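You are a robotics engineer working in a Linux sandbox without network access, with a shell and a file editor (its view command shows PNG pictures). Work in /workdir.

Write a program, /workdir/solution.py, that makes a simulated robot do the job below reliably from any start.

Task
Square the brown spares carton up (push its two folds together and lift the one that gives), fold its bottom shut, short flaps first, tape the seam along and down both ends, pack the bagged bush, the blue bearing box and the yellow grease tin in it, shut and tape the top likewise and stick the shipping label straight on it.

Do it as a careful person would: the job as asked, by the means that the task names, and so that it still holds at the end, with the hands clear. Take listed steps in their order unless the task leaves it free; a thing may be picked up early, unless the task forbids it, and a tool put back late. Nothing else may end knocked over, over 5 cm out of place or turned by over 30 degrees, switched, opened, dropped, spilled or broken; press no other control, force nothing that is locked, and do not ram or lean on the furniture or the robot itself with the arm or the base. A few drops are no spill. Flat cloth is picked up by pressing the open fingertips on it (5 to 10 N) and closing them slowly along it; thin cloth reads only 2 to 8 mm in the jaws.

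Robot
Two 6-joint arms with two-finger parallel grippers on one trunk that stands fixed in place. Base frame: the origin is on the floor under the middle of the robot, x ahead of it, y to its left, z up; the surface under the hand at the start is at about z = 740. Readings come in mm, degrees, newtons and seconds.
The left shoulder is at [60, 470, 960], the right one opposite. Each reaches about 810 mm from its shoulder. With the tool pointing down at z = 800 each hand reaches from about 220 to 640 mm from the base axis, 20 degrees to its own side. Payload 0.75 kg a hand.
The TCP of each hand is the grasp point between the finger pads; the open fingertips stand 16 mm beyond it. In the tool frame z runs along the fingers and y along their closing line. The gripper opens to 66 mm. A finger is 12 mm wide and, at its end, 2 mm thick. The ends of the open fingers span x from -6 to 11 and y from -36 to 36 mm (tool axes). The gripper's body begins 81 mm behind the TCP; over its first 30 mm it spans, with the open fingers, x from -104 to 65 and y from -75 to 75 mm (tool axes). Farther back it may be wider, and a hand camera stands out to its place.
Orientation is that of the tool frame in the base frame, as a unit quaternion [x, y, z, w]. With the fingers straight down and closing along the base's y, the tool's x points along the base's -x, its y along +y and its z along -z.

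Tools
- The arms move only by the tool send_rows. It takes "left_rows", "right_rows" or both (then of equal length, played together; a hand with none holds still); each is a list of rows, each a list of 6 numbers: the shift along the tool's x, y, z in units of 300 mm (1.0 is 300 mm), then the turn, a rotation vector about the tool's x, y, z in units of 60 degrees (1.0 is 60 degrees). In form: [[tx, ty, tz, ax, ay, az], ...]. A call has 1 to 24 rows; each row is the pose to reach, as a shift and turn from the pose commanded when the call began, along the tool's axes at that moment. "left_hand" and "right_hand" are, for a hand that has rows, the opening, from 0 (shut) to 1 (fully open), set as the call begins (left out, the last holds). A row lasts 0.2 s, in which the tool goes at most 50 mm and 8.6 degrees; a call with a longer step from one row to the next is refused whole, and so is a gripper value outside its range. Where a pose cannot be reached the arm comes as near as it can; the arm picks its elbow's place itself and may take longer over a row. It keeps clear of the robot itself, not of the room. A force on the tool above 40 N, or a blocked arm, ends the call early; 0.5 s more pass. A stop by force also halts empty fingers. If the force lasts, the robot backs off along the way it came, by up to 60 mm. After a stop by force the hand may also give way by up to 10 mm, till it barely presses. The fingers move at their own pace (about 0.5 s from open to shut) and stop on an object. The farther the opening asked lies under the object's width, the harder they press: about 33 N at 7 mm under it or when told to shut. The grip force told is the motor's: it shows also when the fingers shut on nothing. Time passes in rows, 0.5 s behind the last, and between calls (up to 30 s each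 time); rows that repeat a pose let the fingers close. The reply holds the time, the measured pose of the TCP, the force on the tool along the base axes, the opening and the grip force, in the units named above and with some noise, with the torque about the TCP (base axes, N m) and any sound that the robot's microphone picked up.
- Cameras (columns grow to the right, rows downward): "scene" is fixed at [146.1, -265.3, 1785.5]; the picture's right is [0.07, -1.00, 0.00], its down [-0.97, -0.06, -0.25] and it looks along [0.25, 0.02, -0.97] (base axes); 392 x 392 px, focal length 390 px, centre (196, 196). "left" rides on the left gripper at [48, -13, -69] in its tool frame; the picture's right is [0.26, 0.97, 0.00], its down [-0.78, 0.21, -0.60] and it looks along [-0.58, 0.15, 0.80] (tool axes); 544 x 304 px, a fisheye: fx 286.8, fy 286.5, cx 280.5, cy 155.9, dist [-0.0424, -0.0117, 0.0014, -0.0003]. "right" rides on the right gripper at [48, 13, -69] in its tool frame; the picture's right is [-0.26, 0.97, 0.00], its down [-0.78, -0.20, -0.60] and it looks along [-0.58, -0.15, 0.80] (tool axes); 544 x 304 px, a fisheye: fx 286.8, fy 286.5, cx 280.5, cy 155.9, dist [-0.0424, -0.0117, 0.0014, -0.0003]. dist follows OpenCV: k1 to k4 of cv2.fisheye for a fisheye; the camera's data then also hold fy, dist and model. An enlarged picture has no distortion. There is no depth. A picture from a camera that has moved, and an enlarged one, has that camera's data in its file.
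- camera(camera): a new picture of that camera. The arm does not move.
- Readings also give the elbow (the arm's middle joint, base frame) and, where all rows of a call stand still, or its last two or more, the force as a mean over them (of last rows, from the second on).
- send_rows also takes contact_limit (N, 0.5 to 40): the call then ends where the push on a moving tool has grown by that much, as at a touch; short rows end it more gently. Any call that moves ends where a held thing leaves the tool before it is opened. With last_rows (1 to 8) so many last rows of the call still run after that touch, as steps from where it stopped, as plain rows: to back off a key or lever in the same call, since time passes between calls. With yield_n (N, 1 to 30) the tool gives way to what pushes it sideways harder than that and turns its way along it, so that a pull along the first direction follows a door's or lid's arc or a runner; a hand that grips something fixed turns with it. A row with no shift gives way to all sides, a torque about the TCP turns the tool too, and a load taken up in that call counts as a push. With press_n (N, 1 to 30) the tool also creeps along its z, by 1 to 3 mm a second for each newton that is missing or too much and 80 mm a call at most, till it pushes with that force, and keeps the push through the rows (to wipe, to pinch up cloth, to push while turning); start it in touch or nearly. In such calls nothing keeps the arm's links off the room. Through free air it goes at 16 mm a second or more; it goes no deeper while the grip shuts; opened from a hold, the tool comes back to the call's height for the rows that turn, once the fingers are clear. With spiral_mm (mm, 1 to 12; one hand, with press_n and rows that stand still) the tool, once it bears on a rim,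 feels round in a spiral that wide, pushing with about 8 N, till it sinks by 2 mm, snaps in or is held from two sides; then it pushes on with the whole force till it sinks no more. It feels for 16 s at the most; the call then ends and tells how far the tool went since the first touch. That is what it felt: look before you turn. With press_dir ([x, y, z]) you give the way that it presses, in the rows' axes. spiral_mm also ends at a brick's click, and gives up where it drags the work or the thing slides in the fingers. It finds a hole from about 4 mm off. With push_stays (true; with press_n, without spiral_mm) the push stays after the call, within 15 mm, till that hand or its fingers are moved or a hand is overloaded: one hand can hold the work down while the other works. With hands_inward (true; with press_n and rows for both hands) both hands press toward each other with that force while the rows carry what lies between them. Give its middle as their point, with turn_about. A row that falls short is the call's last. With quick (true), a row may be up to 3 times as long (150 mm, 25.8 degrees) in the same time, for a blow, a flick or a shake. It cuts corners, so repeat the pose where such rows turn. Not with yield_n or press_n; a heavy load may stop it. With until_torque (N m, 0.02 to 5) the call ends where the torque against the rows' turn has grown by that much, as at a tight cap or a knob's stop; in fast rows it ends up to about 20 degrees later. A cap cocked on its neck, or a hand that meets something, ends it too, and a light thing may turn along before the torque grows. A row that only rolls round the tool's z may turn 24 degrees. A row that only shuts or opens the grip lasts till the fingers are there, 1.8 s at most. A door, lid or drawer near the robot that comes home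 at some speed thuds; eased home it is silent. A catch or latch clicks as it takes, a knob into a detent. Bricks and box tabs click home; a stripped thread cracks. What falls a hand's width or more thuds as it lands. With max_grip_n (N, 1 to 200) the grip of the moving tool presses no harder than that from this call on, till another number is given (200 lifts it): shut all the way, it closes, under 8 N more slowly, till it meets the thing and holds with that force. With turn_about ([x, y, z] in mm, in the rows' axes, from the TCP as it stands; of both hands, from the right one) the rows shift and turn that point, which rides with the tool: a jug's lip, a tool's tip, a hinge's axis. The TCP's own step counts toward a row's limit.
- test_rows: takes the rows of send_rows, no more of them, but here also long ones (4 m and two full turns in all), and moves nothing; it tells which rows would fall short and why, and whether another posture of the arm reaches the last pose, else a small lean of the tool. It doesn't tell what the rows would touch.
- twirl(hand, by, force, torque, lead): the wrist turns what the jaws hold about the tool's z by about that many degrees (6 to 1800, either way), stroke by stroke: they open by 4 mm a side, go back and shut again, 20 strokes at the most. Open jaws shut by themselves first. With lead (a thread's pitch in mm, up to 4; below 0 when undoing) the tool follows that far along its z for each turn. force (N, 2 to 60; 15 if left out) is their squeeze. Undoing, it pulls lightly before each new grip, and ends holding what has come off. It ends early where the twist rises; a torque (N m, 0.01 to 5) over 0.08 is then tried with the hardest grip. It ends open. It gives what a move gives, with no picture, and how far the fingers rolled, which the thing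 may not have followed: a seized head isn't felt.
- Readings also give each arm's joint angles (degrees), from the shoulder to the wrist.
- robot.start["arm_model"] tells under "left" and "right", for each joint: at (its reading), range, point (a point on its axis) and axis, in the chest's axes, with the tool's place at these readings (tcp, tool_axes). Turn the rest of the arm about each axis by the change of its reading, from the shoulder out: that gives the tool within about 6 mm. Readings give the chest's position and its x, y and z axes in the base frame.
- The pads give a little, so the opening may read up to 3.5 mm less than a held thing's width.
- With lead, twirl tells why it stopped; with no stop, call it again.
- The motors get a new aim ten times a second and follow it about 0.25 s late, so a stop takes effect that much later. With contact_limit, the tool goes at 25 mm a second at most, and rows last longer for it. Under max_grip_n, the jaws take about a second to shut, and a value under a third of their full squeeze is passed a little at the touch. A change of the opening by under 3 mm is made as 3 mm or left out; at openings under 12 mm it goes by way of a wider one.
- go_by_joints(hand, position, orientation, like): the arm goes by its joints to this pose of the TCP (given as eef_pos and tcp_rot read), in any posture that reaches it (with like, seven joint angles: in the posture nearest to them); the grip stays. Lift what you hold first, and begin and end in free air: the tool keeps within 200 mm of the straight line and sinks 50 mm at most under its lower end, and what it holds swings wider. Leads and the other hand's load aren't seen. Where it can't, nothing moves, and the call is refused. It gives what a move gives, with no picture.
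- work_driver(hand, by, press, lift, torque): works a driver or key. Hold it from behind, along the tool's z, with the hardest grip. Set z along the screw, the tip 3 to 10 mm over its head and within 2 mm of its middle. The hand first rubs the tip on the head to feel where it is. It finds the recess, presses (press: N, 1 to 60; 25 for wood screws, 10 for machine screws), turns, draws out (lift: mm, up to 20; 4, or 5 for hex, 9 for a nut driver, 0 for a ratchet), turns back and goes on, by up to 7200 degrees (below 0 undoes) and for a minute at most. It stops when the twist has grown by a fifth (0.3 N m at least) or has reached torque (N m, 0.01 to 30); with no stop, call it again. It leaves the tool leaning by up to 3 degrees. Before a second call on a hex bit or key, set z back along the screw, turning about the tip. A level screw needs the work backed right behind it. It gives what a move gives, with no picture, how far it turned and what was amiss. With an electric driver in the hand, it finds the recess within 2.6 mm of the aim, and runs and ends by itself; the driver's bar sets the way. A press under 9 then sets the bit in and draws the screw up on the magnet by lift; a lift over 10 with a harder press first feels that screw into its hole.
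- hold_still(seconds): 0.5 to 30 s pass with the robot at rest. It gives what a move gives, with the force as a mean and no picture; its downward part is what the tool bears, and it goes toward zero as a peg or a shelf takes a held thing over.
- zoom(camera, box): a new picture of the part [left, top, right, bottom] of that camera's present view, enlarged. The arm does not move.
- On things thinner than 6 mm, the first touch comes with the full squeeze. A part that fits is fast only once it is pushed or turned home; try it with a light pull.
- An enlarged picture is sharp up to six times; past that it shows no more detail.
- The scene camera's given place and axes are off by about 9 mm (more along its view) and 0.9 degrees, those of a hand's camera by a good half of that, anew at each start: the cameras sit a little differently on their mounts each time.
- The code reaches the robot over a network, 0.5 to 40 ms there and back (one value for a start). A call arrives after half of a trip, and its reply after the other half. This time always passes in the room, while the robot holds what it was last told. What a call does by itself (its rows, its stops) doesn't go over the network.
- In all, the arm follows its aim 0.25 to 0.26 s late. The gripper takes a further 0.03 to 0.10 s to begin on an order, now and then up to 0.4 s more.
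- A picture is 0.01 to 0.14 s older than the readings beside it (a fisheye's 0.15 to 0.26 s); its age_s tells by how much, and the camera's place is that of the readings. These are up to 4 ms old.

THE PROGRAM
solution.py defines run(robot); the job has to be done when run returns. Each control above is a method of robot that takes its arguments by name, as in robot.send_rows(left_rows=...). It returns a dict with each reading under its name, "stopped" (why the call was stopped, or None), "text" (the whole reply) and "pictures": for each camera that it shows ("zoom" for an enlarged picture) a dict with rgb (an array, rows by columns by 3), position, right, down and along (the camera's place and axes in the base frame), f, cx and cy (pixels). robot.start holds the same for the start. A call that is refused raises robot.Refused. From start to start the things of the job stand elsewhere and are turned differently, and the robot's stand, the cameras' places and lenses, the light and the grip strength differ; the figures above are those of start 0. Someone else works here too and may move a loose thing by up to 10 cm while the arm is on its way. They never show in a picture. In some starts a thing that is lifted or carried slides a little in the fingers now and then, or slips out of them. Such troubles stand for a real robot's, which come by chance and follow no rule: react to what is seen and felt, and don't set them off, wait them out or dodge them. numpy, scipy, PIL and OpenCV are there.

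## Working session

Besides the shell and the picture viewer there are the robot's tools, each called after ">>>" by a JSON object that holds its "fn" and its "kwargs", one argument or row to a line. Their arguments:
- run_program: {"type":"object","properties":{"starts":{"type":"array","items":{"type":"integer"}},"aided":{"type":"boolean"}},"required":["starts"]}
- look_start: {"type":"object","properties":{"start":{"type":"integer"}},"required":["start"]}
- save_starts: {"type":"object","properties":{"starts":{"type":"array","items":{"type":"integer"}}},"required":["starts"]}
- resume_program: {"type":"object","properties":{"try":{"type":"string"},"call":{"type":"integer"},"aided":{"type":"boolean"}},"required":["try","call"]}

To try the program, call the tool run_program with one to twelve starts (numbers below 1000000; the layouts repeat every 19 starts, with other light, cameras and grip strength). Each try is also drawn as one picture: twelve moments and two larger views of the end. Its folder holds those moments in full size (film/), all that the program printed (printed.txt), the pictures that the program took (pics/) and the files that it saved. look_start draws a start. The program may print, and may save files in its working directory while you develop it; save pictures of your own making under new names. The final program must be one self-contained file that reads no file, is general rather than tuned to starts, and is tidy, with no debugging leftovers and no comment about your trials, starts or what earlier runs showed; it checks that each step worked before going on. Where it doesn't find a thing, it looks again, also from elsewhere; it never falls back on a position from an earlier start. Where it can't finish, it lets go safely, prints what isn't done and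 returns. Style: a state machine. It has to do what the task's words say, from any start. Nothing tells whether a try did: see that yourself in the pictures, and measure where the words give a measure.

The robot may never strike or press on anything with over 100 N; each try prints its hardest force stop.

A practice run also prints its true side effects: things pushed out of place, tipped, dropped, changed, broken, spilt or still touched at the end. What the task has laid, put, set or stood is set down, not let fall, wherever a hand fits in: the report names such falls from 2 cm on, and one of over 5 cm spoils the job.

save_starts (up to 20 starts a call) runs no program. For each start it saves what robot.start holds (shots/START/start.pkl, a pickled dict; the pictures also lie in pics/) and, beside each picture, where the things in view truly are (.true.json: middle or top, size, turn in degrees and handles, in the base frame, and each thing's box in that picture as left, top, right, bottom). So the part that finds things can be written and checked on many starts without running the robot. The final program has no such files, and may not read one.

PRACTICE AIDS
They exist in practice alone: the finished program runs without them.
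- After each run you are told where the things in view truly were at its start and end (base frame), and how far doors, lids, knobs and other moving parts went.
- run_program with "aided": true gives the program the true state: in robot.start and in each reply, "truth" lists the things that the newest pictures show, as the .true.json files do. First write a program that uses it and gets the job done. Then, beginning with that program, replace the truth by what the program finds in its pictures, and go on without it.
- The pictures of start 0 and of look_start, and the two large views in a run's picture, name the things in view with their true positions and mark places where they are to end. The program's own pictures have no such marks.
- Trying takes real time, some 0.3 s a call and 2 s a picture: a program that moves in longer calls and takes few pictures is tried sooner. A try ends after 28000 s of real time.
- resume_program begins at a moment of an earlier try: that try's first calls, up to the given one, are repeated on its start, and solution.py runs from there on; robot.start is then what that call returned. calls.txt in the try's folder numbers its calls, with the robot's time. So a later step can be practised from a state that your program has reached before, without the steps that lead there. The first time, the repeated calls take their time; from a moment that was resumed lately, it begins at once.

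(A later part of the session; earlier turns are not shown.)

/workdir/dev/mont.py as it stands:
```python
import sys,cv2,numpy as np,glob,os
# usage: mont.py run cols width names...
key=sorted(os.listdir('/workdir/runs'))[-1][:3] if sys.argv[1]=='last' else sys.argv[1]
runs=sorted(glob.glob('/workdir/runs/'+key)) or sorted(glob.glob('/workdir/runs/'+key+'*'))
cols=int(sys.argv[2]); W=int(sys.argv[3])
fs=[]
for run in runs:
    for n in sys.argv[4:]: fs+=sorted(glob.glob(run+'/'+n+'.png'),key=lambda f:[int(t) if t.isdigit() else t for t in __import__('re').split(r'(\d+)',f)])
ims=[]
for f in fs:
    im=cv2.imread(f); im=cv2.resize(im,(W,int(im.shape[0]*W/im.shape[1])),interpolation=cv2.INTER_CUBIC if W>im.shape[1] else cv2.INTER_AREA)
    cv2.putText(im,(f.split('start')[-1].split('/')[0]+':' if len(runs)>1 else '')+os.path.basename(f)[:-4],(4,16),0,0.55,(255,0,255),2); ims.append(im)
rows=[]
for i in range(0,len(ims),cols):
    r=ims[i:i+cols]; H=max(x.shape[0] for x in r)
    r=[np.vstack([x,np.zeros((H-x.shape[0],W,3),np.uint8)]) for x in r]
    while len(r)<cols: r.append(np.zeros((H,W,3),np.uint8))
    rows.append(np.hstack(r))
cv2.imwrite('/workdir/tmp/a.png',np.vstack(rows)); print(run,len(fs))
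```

```bash
cd /workdir; cat dev/p5_plan.py dev/p6_act.py
```

```text
# ---------------------------------------------------------------- keeping clear of things

HULL = V([0, 55, -95, 22], [0, -55, -95, 22], [0, 20, -100, 25], [0, -20, -100, 25], [0, 0, -140, 36], [0, 0, -195, 38],
         [-78, 0, -132, 28], [-45, 0, -135, 25], [48, 0, -75, 18])  # the hand as balls: x, y, z, radius


def block(pose, *size):
    """An obstacle: a box about this pose."""
    return inv(pose), V(*size) / 2


FIXED = [block(shift(400, 0, TABLE - 500), 3000, 3000, 1000), block(shift(-72, 0, 800), 500, 1300, 64)]


def gaps(balls, blocks):
    """Distance from the nearest of the balls to each block."""
    out = []
    for frame, half in blocks:
        p = np.abs(apply(frame, balls[:, :3])) - half
        out.append((norm(np.maximum(p, 0), axis=1) + np.minimum(p.max(1), 0) - balls[:, 3]).min())
    return np.array(out)


def hand_hull(tool, opening=66, tips=True):
    fingers = [(2, side * (opening / 2 + radius * 0.6), z, radius) for side in (1, -1)
               for z, radius in ((8, 6), (-10, 9), (-32, 14), (-58, 19))[2 - 2 * tips:]]
    balls = np.vstack([HULL, fingers])
    balls[:, :3] = apply(tool, balls[:, :3])
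    return balls


def hull(arm, q, opening=66, tips=False):
    """Balls that fill the forearm and the hand at these joint readings."""
    _, elbow, fore, _, tool = links(arm.hand, q + arm.offset)
    forearm = np.c_[np.linspace(elbow[:3, 3], fore[:3, 3], 6), np.full(6, 38)]
    load = np.c_[apply(tool, arm.load[:, :3]), arm.load[:, 3]][:len(arm.load) * tips]
    return np.vstack([hand_hull(tool, opening, tips), forearm, load]) + np.r_[arm.base, 0]


def apart(some, others):
    return (norm(some[:, None, :3] - others[:, :3], axis=2) - some[:, None, 3] - others[:, 3]).min()


def dense(way, step=35, swing=10):
    out = [way[0]]
    for A, B in zip(way, way[1:]):
        leg = local(A, B)
        count = int(max(norm(leg[:3]) / step, norm(leg[3:]) / swing)) + 1
        out += [A @ small(leg * j / count) for j in range(1, count + 1)]
    return out


def rate(arm, way, blocks, opening=66, start=None):
    """How awkward the way is in the arm's best posture for it, and the joints at its start."""
    way, best = dense(way), (np.inf, None)
    for first in [q - arm.offset for q in inverse(arm.hand, shift(*-arm.base) @ way[0])] if start is None else [start]:
        path = [first]
        for T in way:
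            path.append(arm.solve(T, path[-1], 4))
            if path[-1] is None:
                break
        else:
            path = np.array(path[1:])
            room = gaps(np.vstack([hull(arm, q, opening) for q in path]), FIXED + blocks).min()
            jolt = np.abs(np.diff(path, axis=0)).max(initial=0)
            cost = (2 * jolt + 2 * max(0, 25 - np.abs(path[:, 4]).min()) + max(0, 20 - min(map(margin, path)))
                    + 2 * max(0, 32 - path[:, 2].min()) + 0.05 * np.abs(path[:, 3:]).mean(0).sum() + 4 * max(0, 20 - room))
            if room > 0 and jolt < 45 and cost < best[0]:
                best = cost, path[0]
    return best


def choose(arm, make, options, blocks=(), opening=66):
    """The option whose way make(*option) is least awkward; its cost; the joints at the way's start."""
    (cost, q), option = min(((rate(arm, make(*option), list(blocks), opening), option) for option in options),
                            key=lambda entry: entry[0][0])
    if q is None:
        raise Trouble(f'the {arm.hand} arm finds no clear way to do it')
    say('CHOSE', arm.hand, V(*option), round(cost), q.round())  # DEV
    return option, cost, q


def choose_both(rig, make, options, blocks, openings):
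    """The least awkward ways make(hand, *option) on which the hands keep apart; the joints at their starts."""
    rated = {}
    for hand in HANDS:
        ways = [make(hand, *option) for option in options[hand]]
        rated[hand] = [(*rate(rig.arm[hand], way, list(blocks), openings[hand]), way, option)
                       for way, option in zip(ways, options[hand])]
    best = np.inf, None
    for pair in itertools.product(*([entry for entry in rated[hand] if entry[1] is not None] for hand in HANDS)):
        left, right = pair[0][2], pair[1][2]
        room = min(apart(hand_hull(left[min(i, len(left) - 1)], openings['left']), hand_hull(right[min(i, len(right) - 1)], openings['right']))
                   for i in range(max(len(left), len(right))))
        cost = pair[0][0] + pair[1][0] + 3 * max(0, 20 - room)
        if room > 3 and cost < best[0]:
            best = cost, pair, room
    if best[1] is None:
        raise Trouble('the arms find no clear way to do it')
    say('CHOSE', *[(V(*e[3]), round(e[0]), e[1].round()) for e in best[1]], 'room', round(best[2]))  # DEV
    return ({hand: entry[i] for hand, entry in zip(HANDS, best[1])} for i in (2, 1))


def travel(rig, hand, T, q, blocks):
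    """Go through free air to the pose T with the joints q, by way of higher places where needed."""
    arm = rig.arm[hand]
    other = hull(rig.arm[HANDS[hand == 'left']], rig.arm[HANDS[hand == 'left']].read, tips=True)
    blocks = FIXED + list(blocks)

    def room(a, b):
        balls = np.vstack([hull(arm, a + (b - a) * t, rig.width(hand), True)
                           for t in np.linspace(0, 1, int(np.abs(b - a).max() / 8) + 3)[1:-1]])
        return min(gaps(balls, blocks).min(), apart(balls, other))

    def raised(p, by):
        return V(p[0], max(p[1] - by, -60), *p[2:])

    here, park = arm.goal, arm.solve(PARK[hand], V(0, 0, 90, 0, 90, 0))
    routes = [[q]] + [[raised(p, by), q] for by in (15, 30) for p in (here, q)]
    routes += [[raised(here, by), raised(q, by), q] for by in (15, 30, 45)] + [[park, q], [raised(here, 30), park, raised(q, 30), q]]
    best = None
    for route in routes:
        least = min(room(a, b) for a, b in zip([here] + route, route))
        if best is None or least > best[0] + 3:
            best = least, route
        if least > 20:
            break
    if best[0] < 0:
        raise Trouble(f'the {hand} arm finds no clear way there')
    for p in best[1]:
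        rig.jump(hand, shift(*arm.base) @ forward(hand, p + arm.offset), p)

# ---------------------------------------------------------------- handling the carton
# A stance is a pose on the table under the carton's middle: x across the seam, y along it to the left.

SIDE = {'left': 1, 'right': -1}
END = LENGTH / 2 + CARD  # from the middle to an end wall's outer face
NO_PUSH = np.zeros(3)


def tips_at(point, along, closing):
    """The pose whose fingertips have their middle at the point."""
    return facing(point, along, closing) @ shift(-3, 0, -16)


def on_end(hand, spot, roll, lean, flip):
    """Both fingertips on an end wall at spot (x, z); the hand leans to the side that is roll from z towards x."""
    s = SIDE[hand]
    return tips_at(V(spot[0], s * (END + 5 * abs(sin(lean))), spot[1]),
                   -s * Y * cos(lean) - V(sin(roll), 0, cos(roll)) * sin(lean), flip * s * V(cos(roll), 0, -sin(roll)))


def carton_block(stance, height, depth=WIDTH + 2 * CARD):
    return block(stance @ shift(z=height / 2), depth, 2 * END, height)


def turn_carton(rig, start, end, extents, angle, spot, blocks):
    """Squeeze the carton by its end walls, turn it about its length and set it down.

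    start and end are level poses at its body's middle; extents are its least and greatest x and z from there."""
    corners = V(*[(x, 0, z) for x in extents[:2] for z in extents[2:]])
    shares = np.linspace(0, 1, int(abs(angle) / 15) + 1)
    swing = local(start, end)[5]
    frames = []
    for t in shares:
        T = turn(z=bearing(start[:2, 0]) + swing * t) @ turn(y=angle * t)
        T[:2, 3] = start[:2, 3] * (1 - t) + end[:2, 3] * t
        T[2, 3] = TABLE + 20 + 10 * sin(180 * t) - apply(T, corners)[:, 2].min()
        frames.append(T)
    frames = [start] + frames + [end @ turn(y=angle)]
    shares = np.r_[0, shares, 1]
    ways, joints = {}, {}
    for hand in HANDS:
        def make(roll, first, last, flip):
            way = [T @ on_end(hand, spot, roll, first + (last - first) * t, flip) for T, t in zip(frames, shares)]
            before, after = (shift(*frames[i][:3, 1] * SIDE[hand] * 25) @ way[i] for i in (0, -1))
            return [shift(z=70) @ before, before] + way + [after, shift(z=70) @ after]

        if abs(angle) > 135:
            options = [(roll, first, -last, flip) for roll in (0, -15, 15) for first in (20, 35) for last in (30, 45) for flip in (1, -1)]
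        else:
            options = [(roll * np.sign(angle), lean, lean, flip) for roll in (-30, -45, -60) for lean in (15, 23, 30) for flip in (1, -1)]
        option, _, joints[hand] = choose(rig.arm[hand], make, options, blocks, 60)
        ways[hand] = make(*option)
    carton = block(start @ shift((extents[0] + extents[1]) / 2, 0, (extents[2] + extents[3]) / 2),
                   extents[1] - extents[0], 2 * END, extents[3] - extents[2])
    for hand in HANDS:
        travel(rig, hand, ways[hand][0], joints[hand], blocks + [carton])

    def squeeze(T, force):
        return {hand: -SIDE[hand] * force * T[:3, 1] for hand in HANDS}

    rig.move({hand: ways[hand][1] for hand in HANDS}, grip=dict.fromkeys(HANDS, 60))
    rig.move({hand: ways[hand][2] for hand in HANDS}, step=8)
    rig.stay(HANDS, 4, push=squeeze(start, 14))
    show(rig, 'squeeze')  # DEV
    rig.move({hand: ways[hand][3:-3] for hand in HANDS}, step=16, swing=4.5, push=squeeze(end, 14))
    show(rig, 'turned'); pic(rig, 't'); walls(rig); say('   want', apply(frames[-2], V([0, 121.85, 0], [0, -121.85, 0])).ravel())  # DEV
    rig.move({hand: shift(z=-2) @ ways[hand][-3] for hand in HANDS}, step=6)
    rig.stay(HANDS, 2, push=squeeze(end, 0))
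    rig.move({hand: ways[hand][-2:] for hand in HANDS}, step=20)


def short_flap(hand, hinge, fold, radius):
    """A point on a short flap's outer face, and the way into that face."""
    s = SIDE[hand]
    normal = V(0, s * cos(fold), sin(fold))
    return V(0, s * (LENGTH / 2 - radius * sin(fold)), hinge + radius * cos(fold)) + CARD * normal, -normal


def fold_short_flaps(rig, stance, hinge, blocks):
    """Lay both short flaps over at once, so that their pushes cancel."""
    folds, ways = (-15, 10, 30, 50, 70, 90), {}
    for hand in HANDS:
        def make(lean, flip):
            s, way = SIDE[hand], []
            for fold in folds:
                point = short_flap(hand, hinge, fold, 70 - fold / 20)[0] + Y * s * 5 * cos(fold) + Z * 5 * sin(lean) * sin(fold)
                way.append(stance @ tips_at(point, V(0, -s * sin(lean), -cos(lean)), flip * s * X))
            return [shift(z=50) @ way[0]] + way + way[-2:1:-1] + [shift(*stance[:3, 1] * s * 30 + Z * 70) @ way[2]]

        option, _, q = choose(rig.arm[hand], make, [(lean, 1) for lean in (30, 40)] + [(lean, -1) for lean in (15, 25, 35)], blocks, 30)
        ways[hand] = make(*option)
        travel(rig, hand, ways[hand][0], q, blocks + [carton_block(stance, hinge + 90)])

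    def push(fold, force):
        return {hand: force * stance[:3, :3] @ short_flap(hand, hinge, fold, 0)[1] for hand in HANDS}

    rig.move({hand: ways[hand][1] for hand in HANDS}, grip=dict.fromkeys(HANDS, 30))
    rig.move({hand: ways[hand][2] for hand in HANDS}, step=12, push=push(10, 3))
    rig.move({hand: ways[hand][3:7] for hand in HANDS}, step=13, push=push(90, 4.5))
    show(rig, 'shorts')  # DEV
    rig.move({hand: ways[hand][7:] for hand in HANDS}, step=30, push=push(0, 0))


def crease_short_flap(rig, stance, hinge, side, blocks):
    """Pinch a short flap against its wall with the right hand, so that it springs back only to level."""
    s = SIDE[side]

    def pose(inner, opening, flip):
        return stance @ tips_at(V(0, inner[1] + s * (opening / 2 + 1), inner[2]), -Z, flip * Y)

    def make(flip):
        points = [short_flap(side, hinge, fold, 54)[0] for fold in (35, 50, 70, 90)]
        way = [pose(point + Z * (35 if i == 0 else 0), 66, flip) for i, point in enumerate(points)]
        way += [pose(V(0, s * (END + gap - opening - 1), hinge - depth), opening, flip)
                for opening, gap, depth in ((66, 4, 15), (48, 3, 26), (30, 1, 28), (11, 0, 28))]
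        return way + [way[-2], shift(z=140) @ way[-2]]

    option, _, q = choose(rig.arm['right'], make, [(1,), (-1,)], blocks)
    way = make(*option)
    travel(rig, 'right', way[0], q, blocks + [carton_block(stance, hinge + 40)] + upright_flaps(stance, hinge + 4))
    rig.grip({'right': 66}, 2)
    rig.move({'right': way[1:5]}, step=10, push={'right': -5 * Z})
    show(rig, 'down', ['right'])  # DEV
    for T, opening, force in zip(way[5:8], (48, 30, 0), (5, 2, 0)):
        rig.move({'right': T}, step=6, grip={'right': opening}, push={'right': -force * Z})
        show(rig, 'pinch', ['right'])  # DEV
    rig.move({'right': way[8:]}, step=20, grip={'right': 40})


def upright_flaps(stance, hinge):
    return [block(stance @ shift(side * (WIDTH + CARD) / 2, 0, hinge + FLAP / 2), CARD, LENGTH - 6, FLAP) for side in (1, -1)]


def long_flap(side, hinge, fold, radius):
    """A point on a long flap's outer face, and the way into that face."""
    normal = V(side * cos(fold), 0, sin(fold))
    return V(side * (WIDTH / 2 - radius * sin(fold)), 0, hinge + radius * cos(fold)) + CARD * normal, -normal


def fold_long_flaps(rig, stance, hinge, blocks):
    """Lay both long flaps over at once; the left hand ends holding both down."""
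    openings = dict.fromkeys(HANDS, 0)

    def make(hand, lean, flip):
        s = SIDE[hand]
        points = [long_flap(s, hinge, fold, radius)[0] + V(s * out, 30 - s * 20, 3 * sin(fold)) for fold, radius, out in
                  ((-12, 78, 8), (10, 70, 8), (30, 62, 4), (50, 62, 2), (70, 63, 1), (90, 64, 0))]
        points.insert(0, points[0] + V(0, s * 20, 55))
        if hand == 'left':
            points += points[5:2:-1] + [V(x, y, hinge + CARD + z) for x, y, z in ((50, 70, 95), (14, 85, 80), (14, 85, 30), (0, 85, 3))]
        return [stance @ tips_at(point, V(0, -s * sin(lean), -cos(lean)), flip * s * X) for point in points]

    options = {'left': [(48, 1), (55, 1)], 'right': [(48, 1), (55, 1)]}
    ways, joints = choose_both(rig, make, options, blocks, openings)
    for hand in HANDS:
        travel(rig, hand, ways[hand][0], joints[hand], blocks + [carton_block(stance, hinge + FLAP)])

    def push(fold, force):
        return {hand: force * stance[:3, :3] @ long_flap(SIDE[hand], hinge, fold, 0)[1] - 5 * cos(fold) * Z for hand in HANDS}

    rig.move({hand: ways[hand][1] for hand in HANDS}, grip=openings)
    rig.move({hand: ways[hand][2] for hand in HANDS}, step=12, push=push(10, 5))
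    rig.move({hand: ways[hand][3:5] for hand in HANDS}, step=12, push=push(50, 7))
    rig.move({hand: ways[hand][5:7] for hand in HANDS}, step=12, push=push(90, 8))
    show(rig, 'longs')  # DEV
    rig.move({'left': ways['left'][7:12]}, step=25, push={'left': NO_PUSH})
    rig.move({'left': ways['left'][11:12] * 2 + ways['left'][12:]}, step=12, grip={'left': 66})
    rig.stay(['left'], 3, push={'left': -10 * Z})
    rig.move({'right': shift(*stance[:3, :3] @ V(-50, -50, 80)) @ rig.aim('right')}, push={'right': NO_PUSH})
    show(rig, 'hold')  # DEV


# ---------------------------------------------------------------- the tape gun
# Its frame lies in the roll's middle: x runs to the roller's end, z is up while it lies on the table.

ROLLER, ROLLER_RADIUS, GUN_WEIGHT = V(104, -60, 0), 12.0, 5.0
GUN = V([0, 0, 0, 60], [95, -50, 0, 35], [-170, -27, 0, 25])  # the gun as balls


def gun_grip(tilt, flip):
    return shift(-72, -27, -11) @ turn(y=-tilt) @ DOWN @ turn(z=flip)


def gun_at(y, z, lean, x=0.0):
    """The gun on its roller in a stance's frame, ready to roll to the left."""
    return shift(x, y, z) @ turn(x=-lean) @ facing((0, 0, 0), -X, -Y) @ shift(*-ROLLER)


def gun_push(gun, grip, force):
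    """What the hand exerts to bear the gun and to press its roller with this force."""
    hand = (gun @ grip)[:3, 3]
    torque = np.cross(apply(gun, ROLLER) - hand, force) + np.cross(gun[:3, 3] - hand, GUN_WEIGHT * Z)
    return np.r_[force + GUN_WEIGHT * Z, torque / 1000]


def stroke(top):
    """The roller's way: y, z, the gun's lean."""
    off = END + ROLLER_RADIUS
    return [(-off - 50, top + 25, 5), (-off - 30, top - 55, 5), (-off, top - 55, 5), (-off, top + 12, 8), (-60, top + 12, 20),
            (20, top + 12, 20), (off, top + 12, 50), (off, top - 60, 50), (off, top - 60, 30), (off + 35, top - 50, 30)]


def take_gun(rig, gun, stance, top, blocks):
    """Pick the gun up in the grip that suits the stroke and bring it to the stroke's start; returns that grip."""
    arm, rated = rig.arm['right'], []
    for grip in [gun_grip(tilt, flip) for tilt in (35, 45) for flip in (180,)]:
        way = [shift(z=150) @ gun @ grip, gun @ grip @ shift(z=-60), gun @ grip]
        first, q = rate(arm, way, blocks, 45)
        second, p = rate(arm, [stance @ gun_at(*point) @ grip for point in stroke(top)], blocks, 22)
        rated.append((first / 2 + second, grip, way, q, p))
    cost, grip, way, q, p = min(rated, key=lambda entry: entry[0])
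    if cost == np.inf:
        raise Trouble('no grip on the tape gun suits the stroke')
    say('GUN', [round(min(r[0], 999)) for r in rated], q.round(), p.round())  # DEV
    travel(rig, 'right', way[0], q, blocks + [carton_block(stance, top)])
    rig.move({'right': way[1]}, grip={'right': 48})
    rig.move({'right': way[2]}, step=10, push={'right': -2 * Z})
    show(rig, 'at', ['right'])  # DEV
    rig.grip({'right': 0}, 6)
    rig.move({'right': shift(z=30) @ way[2]}, step=8, push={'right': gun_push(gun, grip, NO_PUSH)})
    inhand(rig, grip)  # DEV
    start = stance @ gun_at(*stroke(top)[0])
    lifted = shift(z=150) @ way[2]
    upright = facing(V(400, -500, 1100), -Z, lifted[:3, 1])
    swing = (bearing((start @ grip)[:3, 1]) - bearing(upright[:3, 1])) % 360
    rig.move({'right': [lifted, upright]}, step=25, swing=5)
    inhand(rig, grip)  # DEV
    turns = [shift(*upright[:3, 3]) @ turn(z=swing * t) @ shift(*-upright[:3, 3]) @ upright for t in (1 / 3, 2 / 3, 1)]
    rig.move({'right': turns}, swing=6, push={'right': gun_push(turns[-1] @ inv(grip), grip, NO_PUSH)})
    inhand(rig, grip)  # DEV
    rig.move({'right': start @ grip}, step=25, swing=5, push={'right': gun_push(start, grip, NO_PUSH)})
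    inhand(rig, grip)  # DEV
    return grip
```

```bash
cd /workdir; cat dev/harness.py dev/mk.sh dev/rep.sh dev/lib.py; cat dev/e6.py
```

```text
# ================= DEV HARNESS
import pickle, base64, traceback, time
np.set_printoptions(precision=1, suppress=True, linewidth=250)
LOG=open('log.txt','w')
def say(*a): print(*a,file=LOG,flush=True)
class Spy:
    def __init__(s,robot,n=0): s.r=robot; s.n=n; s.start=robot.start; s.Refused=robot.Refused; s.truth={t['name']:t for t in robot.start.get('truth') or []}; s.fresh=[]; s.raw=[]; s.t=0
    def __getattr__(s,k):
        f=getattr(s.r,k)
        def call(**kw):
            s.n+=1
            r=f(**kw); s.t=r.get('t',s.t); s.text=r.get('text')
            if r.get('truth'): s.fresh=r['truth']; s.truth.update({t['name']:t for t in r['truth']})
            if r.get('stopped'): say('  STOP #%d'%s.n,r['stopped'][:160])
            for key in r:
                if 'sound' in key and r[key]: say('  SOUND #%d'%s.n,r[key])
            return r
        return call
def pack(o):
    if isinstance(o,(Arm,View)): return ('@',type(o).__name__,pack(o.__dict__))
    if isinstance(o,dict): return {k:pack(v) for k,v in o.items() if k not in('robot','rig')}
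    return o
def unpack(o):
    if isinstance(o,tuple) and len(o)==3 and isinstance(o[0],str) and o[0]=='@':
        x=globals()[o[1]].__new__(globals()[o[1]]); x.__dict__.update(unpack(o[2])); return x
    if isinstance(o,dict): return {k:unpack(v) for k,v in o.items()}
    return o
def save(g,name,state=None):
    pickle.dump((g.robot.n,pack(g.__dict__),pack(state)),open('ck_'+name+'.pkl','wb')); say('CHECKPOINT',name,'call',g.robot.n,'t',g.robot.t)
def begin(robot):
    """returns rig, state (None when starting afresh)"""
    if CK:
        here=V(*robot.start['left_eef_pos'],*robot.start['right_eef_pos'])
        cks=[pickle.loads(base64.b64decode(c)) for c in CK]
        far=lambda c:norm(V(*c[1]['reading']['left_eef_pos'],*c[1]['reading']['right_eef_pos'])-here)
        c=min(cks,key=far)
        if far(c)<5 or robot.start.get('t',0)>1:
            g=Rig.__new__(Rig); g.__dict__.update(unpack(c[1])); g.robot=Spy(robot,c[0]); g.note(robot.start); say('resumed',round(far(c),1)); return g,unpack(c[2])
    return Rig(Spy(robot)),None
def calibrated(g):
    """calibration, from the cache where this start is known"""
    here=V(*g.robot.start['left_eef_pos'],*g.robot.start['right_eef_pos'])
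    for sig,S,arms,sm,place in pickle.loads(base64.b64decode(KNOWN)):
        if norm(sig-here)<1:
            for h in HANDS: g.arm[h].offset,g.arm[h].mount,g.arm[h].base=arms[h]
            g.scene_mount=sm; g.S=S; return place
    g.S=None; place=calibrate(g)
    pickle.dump((here,{h:(a.offset,a.mount,a.base) for h,a in g.arm.items()},g.scene_mount,place),open('cal.pkl','wb'))
    return place
def show(g,tag='',hands=HANDS):
    for h in hands:
        P,A=g.pose(h),g.aim(h)
        say(f'#{g.robot.n} {tag} {h[0]} p',P[:3,3].round().astype(int),'e',P[:3,3]-A[:3,3],rotvec(P@inv(A)),'F',g.force(h).round().astype(int),'w',g.width(h),'q',g.arm[h].read.round().astype(int))
def keep(v,name):
    cv2.imwrite(name+'.png',v.rgb[:,:,::-1]); pickle.dump(pack(v),open(name+'.pkl','wb')); return v
def tr(g,tag=''):
    out=[]
    for t in sorted(g.robot.fresh,key=lambda t:t['name']):
        n=t['name'].replace('brown spares ','').replace('carton ','')
        if 'now' in t: out.append(''.join(w[0] for w in n.split())+f"={t['now']:.0f}")
        elif n in('carton',) or 'tape' in n: out.append(f"{n}@{V(*t['centre']).astype(int)} y{t.get('yaw')} t{t.get('tilt')}")
    say('   TRUTH',tag,' '.join(out))
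def run(robot):
    try: main(*begin(robot))
    except Exception: say(traceback.format_exc()); print('EXC')
def gaze(h,target,direction,dist,y):
    """pose whose camera looks at target along direction"""
    c=LENS[h]; T=facing((0,0,0),direction,y)@inv(facing((0,0,0),c[:3,2],Y))
    T[:3,3]=V(*target)-unit(direction)*dist-T[:3,:3]@c[:3,3]; return T
def zoomat(g,h,point,size):
    v=g.see(h); u=v.project(point); k=min(size/2*v.f[0]/norm(point-v.pose[:3,3]),150)
    u=np.clip(u,k,V(544,304)-k)
    return g.picture(h,g.robot.zoom(camera=h,box=np.r_[u-k,u+k].tolist())['pictures']['zoom'])
def pic(g,name,p=(340,-170,900),size=520):
    keep(g.look(V(*p),size),name); tr(g,name)
def stance(g,guess):
    t={t['name'][20:]:V(*t['centre']) for t in g.robot.fresh if 'centre' in t}
    if not all(k in t for k in ('left wall','right wall')): say('no truth'); return guess
    m=(t['left wall']+t['right wall'])/2; return shift(m[0],m[1],740)@turn(z=bearing(t['left wall']-t['right wall'])-90)
def walls(g):
    say('   WALLS',*[f"{t['name'][20:]}={V(*t['centre'])}" for t in g.robot.fresh if t['name'].endswith('wall') and 'centre' in t])
B=[block(shift(526,80,777),120,118,75),block(shift(261,49,755),50,50,30),block(shift(369,117,760),42,42,40)]
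GB=[block(shift(399,-566,769)@turn(z=10),307,125,58)]
class Tape:
    def __init__(s,g,S,top,H): s.g,s.S,s.top,s.H=g,S,top,H
    def go(s,ps,F=(0,0),step=8):
        g,S,H=s.g,s.S,s.H; Gs=[S@gun_at(p[0],s.top+p[1],*p[2:]) for p in ps]
        g.move({'right':[G@H for G in Gs]},step=step,swing=5,push={'right':gun_push(Gs[-1],H,S[:3,:3]@V(0,*F))})
        say('#',g.robot.n,V(*ps[-1]),'roller',apply(inv(S)@g.pose('right')@inv(H),ROLLER)-s.top*Z,'F',S[:3,:3].T@g.force('right'),'T',S[:3,:3].T@V(*g.reading['right_torque'])*10,'w',g.width('right'),'L',apply(inv(S),g.pose('left')[:3,3]).round(),(S[:3,:3].T@g.force('left')).round())
def inhand(g,H):
    G=g.pose('right')@inv(H)
    for cam in ('scene','right','left'):
        g.look(G[:3,3],400) if cam=='scene' else g.see(cam)
        t=[t for t in g.robot.fresh if 'gun' in t['name']]
        if t:
            t=t[0]; a=apply(inv(G),V(*t['centre']))-V(-38,-10,0); b=apply(inv(G),V(*t['handles'][0]))-V(-131.4,-27,0)
            say('   INHAND',cam,'mid',a,'handle',b,'roller~',a+(a-b)*1.5,'w',g.width('right'),g.reading['right_grasp_force'],'q',g.arm['right'].read.round()); return
    say('   INHAND none',g.width('right'))
def twist(t): return (t.S[:3,:3].T@V(*t.g.reading['right_torque']))[0]
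def bear(t,p,s,F,free,push):
    """s: +1 presses toward +y"""
    lever=(176*cos(p[2])+33*sin(p[2]))/1000
    for _ in range(4):
        t.go([p]*2,(s*push,0)); f=-s*(twist(t)-free)/lever; say('     felt %.1f push %.1f'%(f,push))
        if abs(f-F)<0.3: break
        push+=np.clip(1.3*(F-f),-2,2.5)
    return push,lever
def putback(g,G,H):
    lifted=shift(z=150)@G@H; upright=facing(V(400,-500,1100),-Z,lifted[:3,1])
    swing=(bearing(g.aim('right')[:3,1])-bearing(upright[:3,1]))%360
    turns=[shift(*upright[:3,3])@turn(z=swing*t)@shift(*-upright[:3,3])@upright for t in (1,2/3,1/3,0)]
    g.move({'right':turns[0]},step=25,swing=5,push={'right':gun_push(turns[0]@inv(H),H,NO_PUSH)})
    g.move({'right':turns[1:]},swing=6,push={'right':gun_push(upright@inv(H),H,NO_PUSH)})
    g.move({'right':[lifted,shift(z=35)@G@H]},step=25,swing=5,push={'right':gun_push(G,H,NO_PUSH)}); inhand(g,H)
    g.move({'right':G@H},step=6,push={'right':NO_PUSH}); show(g,'down',['right'])
    g.move({'right':[G@H]*3+[G@H@shift(z=-60),lifted]},step=20,grip={'right':48}); pic(g,'back',G[:3,3],400)
def seewall(g,S,top,name):
    tgt=apply(S,V(0,-124,top-30))
    def make(a,e): return [gaze('right',tgt,S[:3,:3]@V(sin(e),cos(e),-0.7),230,V(cos(a),sin(a),0))@turn(y=8)]
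    o,_,q=choose(g.arm['right'],make,[(a,e) for a in (0,30,180,210) for e in (0,20,40)],B+GB); travel(g,'right',make(*o)[0],q,B+GB+[carton_block(S,top)]); g.grip({'right':66},2)
    keep(zoomat(g,'right',tgt,200),name)
#!/bin/bash
# mk.sh exp.py [checkpoint.pkl ...]
cd /workdir; cat dev/p[0-9]_*.py dev/harness.py > solution.py; X=$1; shift
echo "CK=[" >> solution.py; for c in "$@"; do echo "'$(base64 -w0 $c)'," >> solution.py; done; echo "]" >> solution.py
python3 dev/cache.py >> solution.py; cat $X >> solution.py; python3 -m py_compile solution.py
#!/bin/bash
cd /workdir; rm -f tmp/a.png; N=$(ls runs | tail -1 | cut -c1-3); date; for R in runs/${N}_*; do echo == $R; cat $R/log.txt | cut -c1-${CUT:-220}; done; [ -n "$1" ] && python3 dev/mont.py last "$@"
import glob,pickle,json,time,os,sys
for f in sorted(glob.glob('/workdir/dev/p[0-9]_*.py')): exec(compile(open(f).read(),f,'exec'))
np.set_printoptions(precision=1, suppress=True, linewidth=200)
say=print
h_=open('/workdir/dev/harness.py').read(); exec(h_[h_.index('def pack'):h_.index('def save')])
def load(f): return unpack(pickle.load(open(f,'rb')))
def truth(s):
    T={}
    for c in ('left','right','scene'): T.update({t['name']:t for t in json.load(open(f'/workdir/shots/{s}/pics/000_{c}.true.json'))['things']})
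    return T
def trueplace(T):
    for n,off in (('left wall',V(0,35)),('back wall',V(0,-170))):
        t=T.get('brown spares carton '+n)
        if t:
            yaw=bearing(-V(*t['axis'])); return V(*(V(*t['centre'][:2])-turn(z=yaw)[:2,:2]@off),yaw)
def ortho(v,z,x0,x1,y0,y1,k=3,T=np.eye(4)):
    xs=np.arange(x0,x1,1/k); ys=np.arange(y1,y0,-1/k)
    P=np.stack([*np.meshgrid(xs,ys),np.full((len(ys),len(xs)),z)],-1)
    u=v.project(apply(T,P)).astype(np.float32)-0.5
    im=cv2.remap(v.rgb[:,:,::-1],u[...,0],u[...,1],cv2.INTER_CUBIC).copy()
    for x in range(int(np.ceil(x0/20))*20,x1,20):
        cv2.line(im,(int((x-x0)*k),0),(int((x-x0)*k),8),(255,255,255)); cv2.putText(im,str(x),(int((x-x0)*k)-10,20),0,0.33,(255,255,255))
        for y in range(int(np.ceil(y0/20))*20,y1,20):
            cv2.circle(im,(int((x-x0)*k),int((y1-y)*k)),1,(255,255,255),-1)
    for y in range(int(np.ceil(y0/20))*20,y1,20): cv2.putText(im,str(y),(0,int((y1-y)*k)+4),0,0.33,(255,255,255))
    return im
def phi(g,F,name=None):
    v=g.look(F[:3,3]+V(0,-40,60),560); t={t['name']:t for t in g.robot.fresh}
    if name: keep(v,name)
    l=t.get('brown spares carton left wall'); b=t.get('brown spares carton back wall'); c=t.get('brown spares carton')
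    return (l and l['now'], b and (round(180-b['now'],1),b['centre']))
def square(g,F):
    def L(y,z,a): return F@shift(0,y,z)@turn(x=-a)@turn(z=-90)@DOWN@shift(x=2)@TIP
    def R(y,z,a): return F@shift(0,y,z)@turn(x=a)@turn(z=90)@DOWN@shift(x=5,z=11)@shift(z=-11)@shift(z=11)@TIP@shift(z=0)
    CON=V(-5.4,0,5)   # contact on the right finger
    def R(y,z,a): return F@shift(0,y,z)@turn(x=a)@turn(z=90)@DOWN@shift(*-CON)
    def corner(h): return apply(inv(F)@g.pose(h),V(-2,0,16) if h=='left' else CON)
    def st(tag,*a): say('  ',tag,corner('left'),corner('right'),g.force('left').round(),g.force('right').round(),*a)
    g.jump('left',L(140,150,20)); g.jump('right',R(-310,150,0))
    g.move({'left':L(130,30,22),'right':R(-302,40,0)},grip={'left':36,'right':36})
    yA=120; aL=24; zr=14
    g.move({'left':L(yA+5,10*sin(aL)+10,aL),'right':R(yA-422,20,0)})
    g.move({'left':L(yA+5,10*sin(aL)-2,aL),'right':R(yA-422,zr,0)},step=4); zl=corner('left')[2]; st('down')
    g.move({'left':L(yA+5,zl-1,aL),'right':R(yA-397,zr,0)},step=4,push={'left':V(0,0,-6)}); st('contact')
    yA=corner('left')[1]; yC=corner('right')[1]
    g.move({'left':[L(yA,zl-1,aL)]*4,'right':R(yC,zr,0)},push={'left':V(0,-8,-6),'right':V(0,8,0)})
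    g.move({'left':L(yA,zl-1,aL),'right':R(yC,zr+14,0)},step=6); st('lifted')
    g.stay(HANDS,6,push={'left':V(0,-20,-7),'right':V(0,20,-1)}); st('20N')
    g.move({'left':L(yA,zl-1,aL),'right':R(yC+3,zr+60,0)},step=6); st('up')
    for Fq in (24,27,30):
        if corner('left')[1]-corner('right')[1]<yA-yC-13: break
        g.stay(HANDS,2,push={'left':V(0,-Fq,-6),'right':V(0,Fq,-Fq*0.15)}); st(Fq)
    else: return
    def arc(p,d=0): return R(yC-d+170*(1-cos(p)),170*sin(p)+7.4,np.interp(p,[40,80,110,150],[0,-25,-25,-45]))
    g.move({'left':[L(yA,zl-1,aL)]*2,'right':arc(25)},push={'left':V(0,-5,-6),'right':V(0,5,-1)}); st('25',phi(g,F,'a25'))
    g.move({'left':L(yA,zl+2,aL),'right':[arc(p) for p in np.linspace(25,45,4)[1:]]},step=15,push={'left':V(0,-2,0),'right':V(0,2,0)}); st(45,phi(g,F,'a45'))
    d=170 if g.S==15 else 110
    g.move({'left':L(yA-d,zl+4,35),'right':arc(45,d)},step=12); st('shifted',phi(g,F,'a46'))
    g.move({'left':L(yA-d,zl+4,35),'right':[arc(p,d) for p in np.linspace(45,80,6)[1:]]},step=15,push={'left':V(0,-3,0),'right':V(0,3,0)}); st(80,phi(g,F,'a80'))
    g.stay(HANDS,push={'right':V(0,3,-7)})
    g.move({'left':[L(yA-d+60,60,35),L(yA+100,250,10)]},push={'left':V(0,0,0)},step=20); st('alone',phi(g,F,'a81'))
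    save(g,'alone',dict(F=F,yC=yC,d=d))
    over(g,F,yC,d,PM if g.S==15 else 135)
def over(g,F,yC,d,p1):
    CON=V(-5.4,0,5)
    def R(y,z,a): return F@shift(0,y,z)@turn(x=a)@turn(z=90)@DOWN@shift(*-CON)
    def arc(p,d=0): return R(yC-d+170*(1-cos(p)),170*sin(p)+7.4,np.interp(p,[40,80,110,135,170],[0,-25,-25,-30,-20]))
    def st(tag,*a): say('  ',tag,apply(inv(F)@g.pose('right'),CON),g.force('right').round(),*a)
    g.move({'right':[arc(p,d) for p in np.linspace(80,100,4)]},step=15,push={'right':V(0,3,-7)})
    g.move({'right':[arc(p,d) for p in np.linspace(100,p1,7)[1:]]},step=15,push={'right':V(0,1,-3)}); st(p1,phi(g,F))
    if g.S==13:
        g.move({'right':arc(135,d)},step=5); g.stay(['right'],6,push={'right':V(0,14,-24)}); st('pressed',phi(g,F)); g.stay(['right'],3,push={'right':V(0,1,-3)})
    for a,b in ((p1,100),(100,75),(75,45)):
        g.move({'right':[arc(p,d) for p in np.linspace(a,b,5)[1:]]},step=12,push={'right':V(0,1,0)}); st(b,phi(g,F))
    save(g,'sq',dict(F=F))
PM=130
def main(g,st):
    import os; say(os.getcwd())
    if st: return over(g,st['F'],st['yC'],st['d'],PM)
    x,y,yaw=calibrated(g); F=shift(x,y,TABLE)@turn(z=yaw)
    square(g,F)
```

```bash
cd /workdir; cat dev/e13.py dev/e20.py dev/e21.py; cat dev/dry.py dev/mont.py dev/cache.py; ls runs | tail -20; ls runs/$(ls runs | tail -1)
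```

```text
def gunat(p,lean):
    T=np.eye(4); T[:3,:3]=np.column_stack([-Z,-Y,-X]); return shift(*p)@turn(x=-lean)@T@shift(-104,60)
H=shift(-84,-27,-6)@turn(y=-36)@DOWN
def takegun(g,B):
    g.jump('right',PARK['right']); g.look(V(449,-566,780),380); t=g.robot.truth.get('red tape gun',dict(centre=(399,-566,769),yaw=10)); G=shift(*t['centre'])@turn(z=t['yaw'])@shift(38,10)
    g.jump('right',G@H@shift(z=-120)); g.move({'right':G@H@shift(z=-40)},grip={'right':50}); g.move({'right':G@H},step=10)
    g.grip({'right':0},6)
    g.move({'right':shift(z=40)@G@H},step=8,push={'right':5*Z}); g.move({'right':shift(z=200)@G@H},step=25);show(g,'lift',['right'])
    return G
B=[block(shift(526,80,777),120,118,75),block(shift(399,-566,769)@turn(z=10),307,125,58),block(shift(261,49,755),50,50,30),block(shift(369,117,760),42,42,40)]
def main(g,st):
    S=shift(340,-175,740)@turn(z=24)
    g.move({'right':shift(0,-20,60)@g.aim('right')},push={'right':V(0,0,0)})
    turn_carton(g,shift(370,-247,828.7)@turn(z=1),S@shift(z=136.8),(-136.8,136.8,-88.7,88.7),90,(0,30),B); pic(g,'a'); S=stance(g,S); save(g,'stood',dict(S=S))
    fold_short_flaps(g,S,183.6,B); pic(g,'b'); S=stance(g,S); g.jump('left',PARK['left']); save(g,'half',dict(S=S))
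    crease_short_flap(g,S,183.6,'left',B); pic(g,'c'); S=stance(g,S)
    crease_short_flap(g,S,183.6,'right',B); pic(g,'d'); S=stance(g,S); save(g,'shorts',dict(S=S))
    fold_long_flaps(g,S,187.6,B); pic(g,'e')
    G=takegun(g,B); pic(g,'f'); S=stance(g,S)
    g.move({'right':S@gunat((0,-190,215),0)@H},step=25,swing=5); pic(g,'g'); keep(g.see('left'),'h'); save(g,'gun',dict(S=S,G=G))
def corner(S,top,head,lean,z=0,x=58,y=85):
    d=V(sin(head),cos(head),0)
    return S@tips_at(V(x,y,top+3+z),-d*sin(lean)-Z*cos(lean),V(cos(head),-sin(head),0))
def main(g,st):
    S,G,H=st['S'],st['G'],st['H']; top=191.3; t=Tape(g,S,top,H)
    def roller(): return apply(inv(S)@g.pose('right')@inv(H),ROLLER)-top*Z
    def felt(L): 
        T=g.pose('right')[:3,2]@V(*g.reading['right_torque'])/0.82
        say('      z %.0f felt %.1f'%(roller()[2],abs(T-0.31*sin(L)-0.09*cos(L))/(0.176*cos(L)+0.033*sin(L))))
    g.stay(['left'],3,push={'left':-16*Z})
    t.go([(-160,-62,5)],step=15); t.go([(-141,-62,5)],step=5); felt(5)
    for z,F in zip(np.linspace(-62,-6,8),np.linspace(2,5.5,8)):
        t.go([(-135.7,z,5)],(F,0),step=4); felt(5)
    dy=roller()[1]+135.7
    t.go([(-135.7,3,5)],(5,0),step=4); t.go([(-131,14,6),(-124+dy,19,8),(-115+dy,19,10)],(0,0),step=4)
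    t.go([(-115+dy,14,10)]*3,(0,-8),step=4); dz=roller()[2]-12
    t.go([(-60,12+dz,15),(10,12+dz,18)],(0,-8))
    g.move({'left':shift(*S[:3,:3]@V(0,10,25))@g.aim('left')},step=10,push={'left':NO_PUSH})
    g.move({'left':[corner(S,top,40,58,30),corner(S,top,40,58,8)]},step=20,swing=3,grip={'left':20})
    g.move({'left':corner(S,top,40,58)},step=5); g.stay(['left'],3,push={'left':-16*Z}); save(g,'corner',dict(S=S,G=G,H=H,dy=dy,dz=dz))
    t.go([(60,12+dz,30),(105,12+dz,50)],(0,-7)); t.go([(123,12+dz,57)],(0,-6),step=4)
    t.go([(123.7+12*sin(a),12*cos(a)+dz-4,62) for a in (30,60,90)],(-4,-1),step=3)
    t.go([(135.7,-10,62)],(-6,0),step=3); felt(62)
    for z,F in zip(np.linspace(-20,-65,6),np.linspace(6,2.5,6)):
        t.go([(135.7,z,62)],(-F,0),step=4); felt(62)
    inhand(g,H); save(g,'wall',dict(S=S,G=G,H=H))
    t.go([(150,-62,55)],(0,0),step=5); t.go([(160,-55,25)],(0,0),step=5); keep(g.see('left'),'al')
    t.go([(165,-45,10)],(0,0),step=5); keep(g.see('left'),'bl')
    t.go([(175,20,10)],(0,0),step=8); keep(g.see('left'),'cl')
    t.go([(150,70,10),(0,80,10)],(0,0),step=20); keep(g.see('left'),'dl')
    putback(g,G,H); seewall(g,S,top,'w')
    g.move({'left':shift(*S[:3,:3]@V(0,60,60))@g.aim('left')},push={'left':NO_PUSH})
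    tgt=apply(S,V(0,124,top-30))
    def make(a,e): return [gaze('left',tgt,S[:3,:3]@V(sin(e),-cos(e),-0.7),230,V(cos(a),sin(a),0))@turn(y=8)]
    o,_,q=choose(g.arm['left'],make,[(a,e) for a in (0,30,180,210) for e in (0,-20,-40)],B+GB); travel(g,'left',make(*o)[0],q,B+GB+[carton_block(S,top)]); g.grip({'left':66},2)
    keep(zoomat(g,'left',tgt,200),'v'); g.jump('left',PARK['left']); g.jump('right',PARK['right']); pic(g,'top',S[:3,3]+190*Z,330); save(g,'taped',dict(S=S,G=G,H=H))
def main(g,st):
    S,G,H=st['S'],st['G'],st['H']; top=191.3; t=Tape(g,S,top,H); dy,dz=st['dy'],st['dz']
    def roller(): return apply(inv(S)@g.pose('right')@inv(H),ROLLER)-top*Z
    def felt(L): 
        T=g.pose('right')[:3,2]@V(*g.reading['right_torque'])/0.82; f=abs(T-0.28*sin(L)-0.09*cos(L))/(0.176*cos(L)+0.033*sin(L))
        say('      z %.0f felt %.1f'%(roller()[2],f)); return f
    def see(n): keep(g.see('left'),n+'l'); pic(g,n+'s',(290,-70,900),260)
    L=62
    t.go([(60,12+dz,30),(105,12+dz,50)],(0,-7)); t.go([(128+dy,12+dz,57)],(0,-6),step=4)
    t.go([(142+dy,8,L),(142+dy,-14,L)],(0,0),step=4); felt(L)
    push=5
    for _ in range(4):
        t.go([(135.7+dy,-14,L)]*2,(-push,0),step=3); f=felt(L)
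        if f>4.8: break
        push+=np.clip(5.3-f,0.7,2.5)
    for z in (-35,-62):
        t.go([(135.7+dy,z,L)],(-push,0),step=4); felt(L)
    inhand(g,H); save(g,'wall',dict(S=S,G=G,H=H,dy=dy,dz=dz))
    t.go([(138+dy,-60,37),(142+dy,-55,22)],(-3,0),step=4); t.go([(160,-55,45),(175,-55,55)],(0,0),step=5); see('a')
    t.go([(165,-20,45)],(0,0),step=5); see('b')
    t.go([(165,10,40)],(0,0),step=5); see('c')
    t.go([(165,50,30)],(0,0),step=5); see('d')
    putback(g,G,H)
    g.move({'left':shift(*S[:3,:3]@V(0,60,60))@g.aim('left')},push={'left':NO_PUSH})
    tgt=apply(S,V(0,124,top-30))
    def make(a,e): return [gaze('left',tgt,S[:3,:3]@V(sin(e),-cos(e),-0.7),230,V(cos(a),sin(a),0))@turn(y=8)]
    o,_,q=choose(g.arm['left'],make,[(a,e) for a in (0,30,180,210) for e in (0,-20,-40)],B+GB); travel(g,'left',make(*o)[0],q,B+GB+[carton_block(S,top)]); g.grip({'left':66},2)
    keep(zoomat(g,'left',tgt,200),'v'); g.jump('left',PARK['left']); g.jump('right',PARK['right']); pic(g,'top',S[:3,3]+190*Z,330); save(g,'taped',dict(S=S,G=G,H=H))
# dry.py [start] : run solution.py against a kinematic mock
import sys,pickle,base64,os,numpy as np
os.chdir('/workdir/tmp'); ns={'__name__':'x'}; exec(compile(open('/workdir/solution.py').read(),'solution.py','exec'),ns); globals().update({k:v for k,v in ns.items() if k!='__name__'})
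S=int(sys.argv[1]); st=pickle.load(open(f'/workdir/shots/{S}/start.pkl','rb'))
import json
TR={}
for c in ('left','right','scene'): TR.update({t['name']:t for t in json.load(open(f'/workdir/shots/{S}/pics/000_{c}.true.json'))['things']})
class Mock:
    class Refused(Exception): pass
    def __init__(s):
        s.start=dict(st,truth=list(TR.values())); s.t=0
        if CK:
            c=pickle.loads(base64.b64decode(CK[int(sys.argv[2]) if len(sys.argv)>2 else 0])); s.start.update(c[1]['reading']); s.q={h:c[1]['arm'][h][2]['sent'].copy() for h in HANDS}
        else: s.q={h:np.delete(V(*st[h+'_joint angles']),2) for h in HANDS}
        s.worst={h:(999,None) for h in HANDS}; s.n=0
    def rep(s,**k):
        r={'t':s.t,'stopped':None,'text':'','pictures':dict(st['pictures'],zoom=st['pictures']['scene'])}; s.n+=1
        for h in HANDS:
            r[h+'_joint angles']=np.insert(s.q[h]+sag(s.q[h]),2,0).tolist(); r[h+'_force']=[0,0,0]; r[h+'_torque']=[0,0,0]; r[h+'_grip_width']=20; r[h+'_eef_pos']=forward(h,s.q[h])[:3,3]
        return r
    def send_rows(s,**k):
        for h in HANDS:
            if h+'_rows' in k:
                T0=forward(h,s.q[h]); n=len(k[h+'_rows'])
                for r in k[h+'_rows']:
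                    q=min(inverse(h,T0@small(V(*r)*np.repeat([300,60],3))),key=lambda q:np.abs(q-s.q[h]).sum())
                    if np.abs(q-s.q[h]).max()>22: print('  BIG STEP',s.n,h,s.q[h].round(),q.round())
                    s.q[h]=q
        s.t+=0.2*n+0.5; return s.rep()
    def go_by_joints(s,hand,like,**k): s.q[hand]=np.delete(V(*like),2); s.t+=2.5; return s.rep()
    def __getattr__(s,k): return lambda **kw:s.rep()
m=Mock(); ns['run'](m); ns['LOG'].close(); L=open('log.txt').read().splitlines()
print('\n'.join(l[:170] for l in L if 'TRUTH' not in l and (len(sys.argv)>3 or not l.startswith(('#','  '))or 'File' in l))); print('t',round(m.t),'calls',m.n)
import sys,cv2,numpy as np,glob,os
# usage: mont.py run cols width names...
key=sorted(os.listdir('/workdir/runs'))[-1][:3] if sys.argv[1]=='last' else sys.argv[1]
runs=sorted(glob.glob('/workdir/runs/'+key)) or sorted(glob.glob('/workdir/runs/'+key+'*'))
cols=int(sys.argv[2]); W=int(sys.argv[3])
fs=[]
for run in runs:
    for n in sys.argv[4:]: fs+=sorted(glob.glob(run+'/'+n+'.png'),key=lambda f:[int(t) if t.isdigit() else t for t in __import__('re').split(r'(\d+)',f)])
ims=[]
for f in fs:
    im=cv2.imread(f); im=cv2.resize(im,(W,int(im.shape[0]*W/im.shape[1])),interpolation=cv2.INTER_CUBIC if W>im.shape[1] else cv2.INTER_AREA)
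    cv2.putText(im,(f.split('start')[-1].split('/')[0]+':' if len(runs)>1 else '')+os.path.basename(f)[:-4],(4,16),0,0.55,(255,0,255),2); ims.append(im)
rows=[]
for i in range(0,len(ims),cols):
    r=ims[i:i+cols]; H=max(x.shape[0] for x in r)
    r=[np.vstack([x,np.zeros((H-x.shape[0],W,3),np.uint8)]) for x in r]
    while len(r)<cols: r.append(np.zeros((H,W,3),np.uint8))
    rows.append(np.hstack(r))
cv2.imwrite('/workdir/tmp/a.png',np.vstack(rows)); print(run,len(fs))
import glob,pickle,base64,numpy as np,os
K={}
for f in sorted(glob.glob('/workdir/runs/009_*/ck_cal.pkl')):
    S=int(f.split('start')[1].split('/')[0]); n,g,st=pickle.load(open(f,'rb')); s0=pickle.load(open(f'/workdir/shots/{S}/start.pkl','rb'))
    K[S]=(np.r_[s0['left_eef_pos'],s0['right_eef_pos']],S,{h:(a[2]['offset'],a[2]['mount'],a[2]['base']) for h,a in g['arm'].items()},g['scene_mount'],st['place'])
for f in sorted(glob.glob('/workdir/runs/*/cal.pkl')):
    S=int(f.split('start')[1].split('/')[0]); sig,a,sm,p=pickle.load(open(f,'rb')); K[S]=(sig,S,a,sm,p)
print("KNOWN='%s'"%base64.b64encode(pickle.dumps(list(K.values()))).decode())
030_start13
031_start13
032_start13
033_start13
034_start13
035_start13
036_start13
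037_start13
038_start13
039_start13
040_start13
041_start13
042_start13
043_start13
044_start13
045_start13
046_start13
047_start13
048_start13
049_start13
al.pkl
al.png
as.pkl
as.png
back.pkl
back.png
bl.pkl
bl.png
bs.pkl
bs.png
calls.txt
ck_taped.pkl
ck_wall.pkl
cl.pkl
cl.png
cs.pkl
cs.png
dl.pkl
dl.png
ds.pkl
ds.png
film
film.png
log.txt
pics
printed.txt
solution.py
top.pkl
top.png
v.pkl
v.png
```

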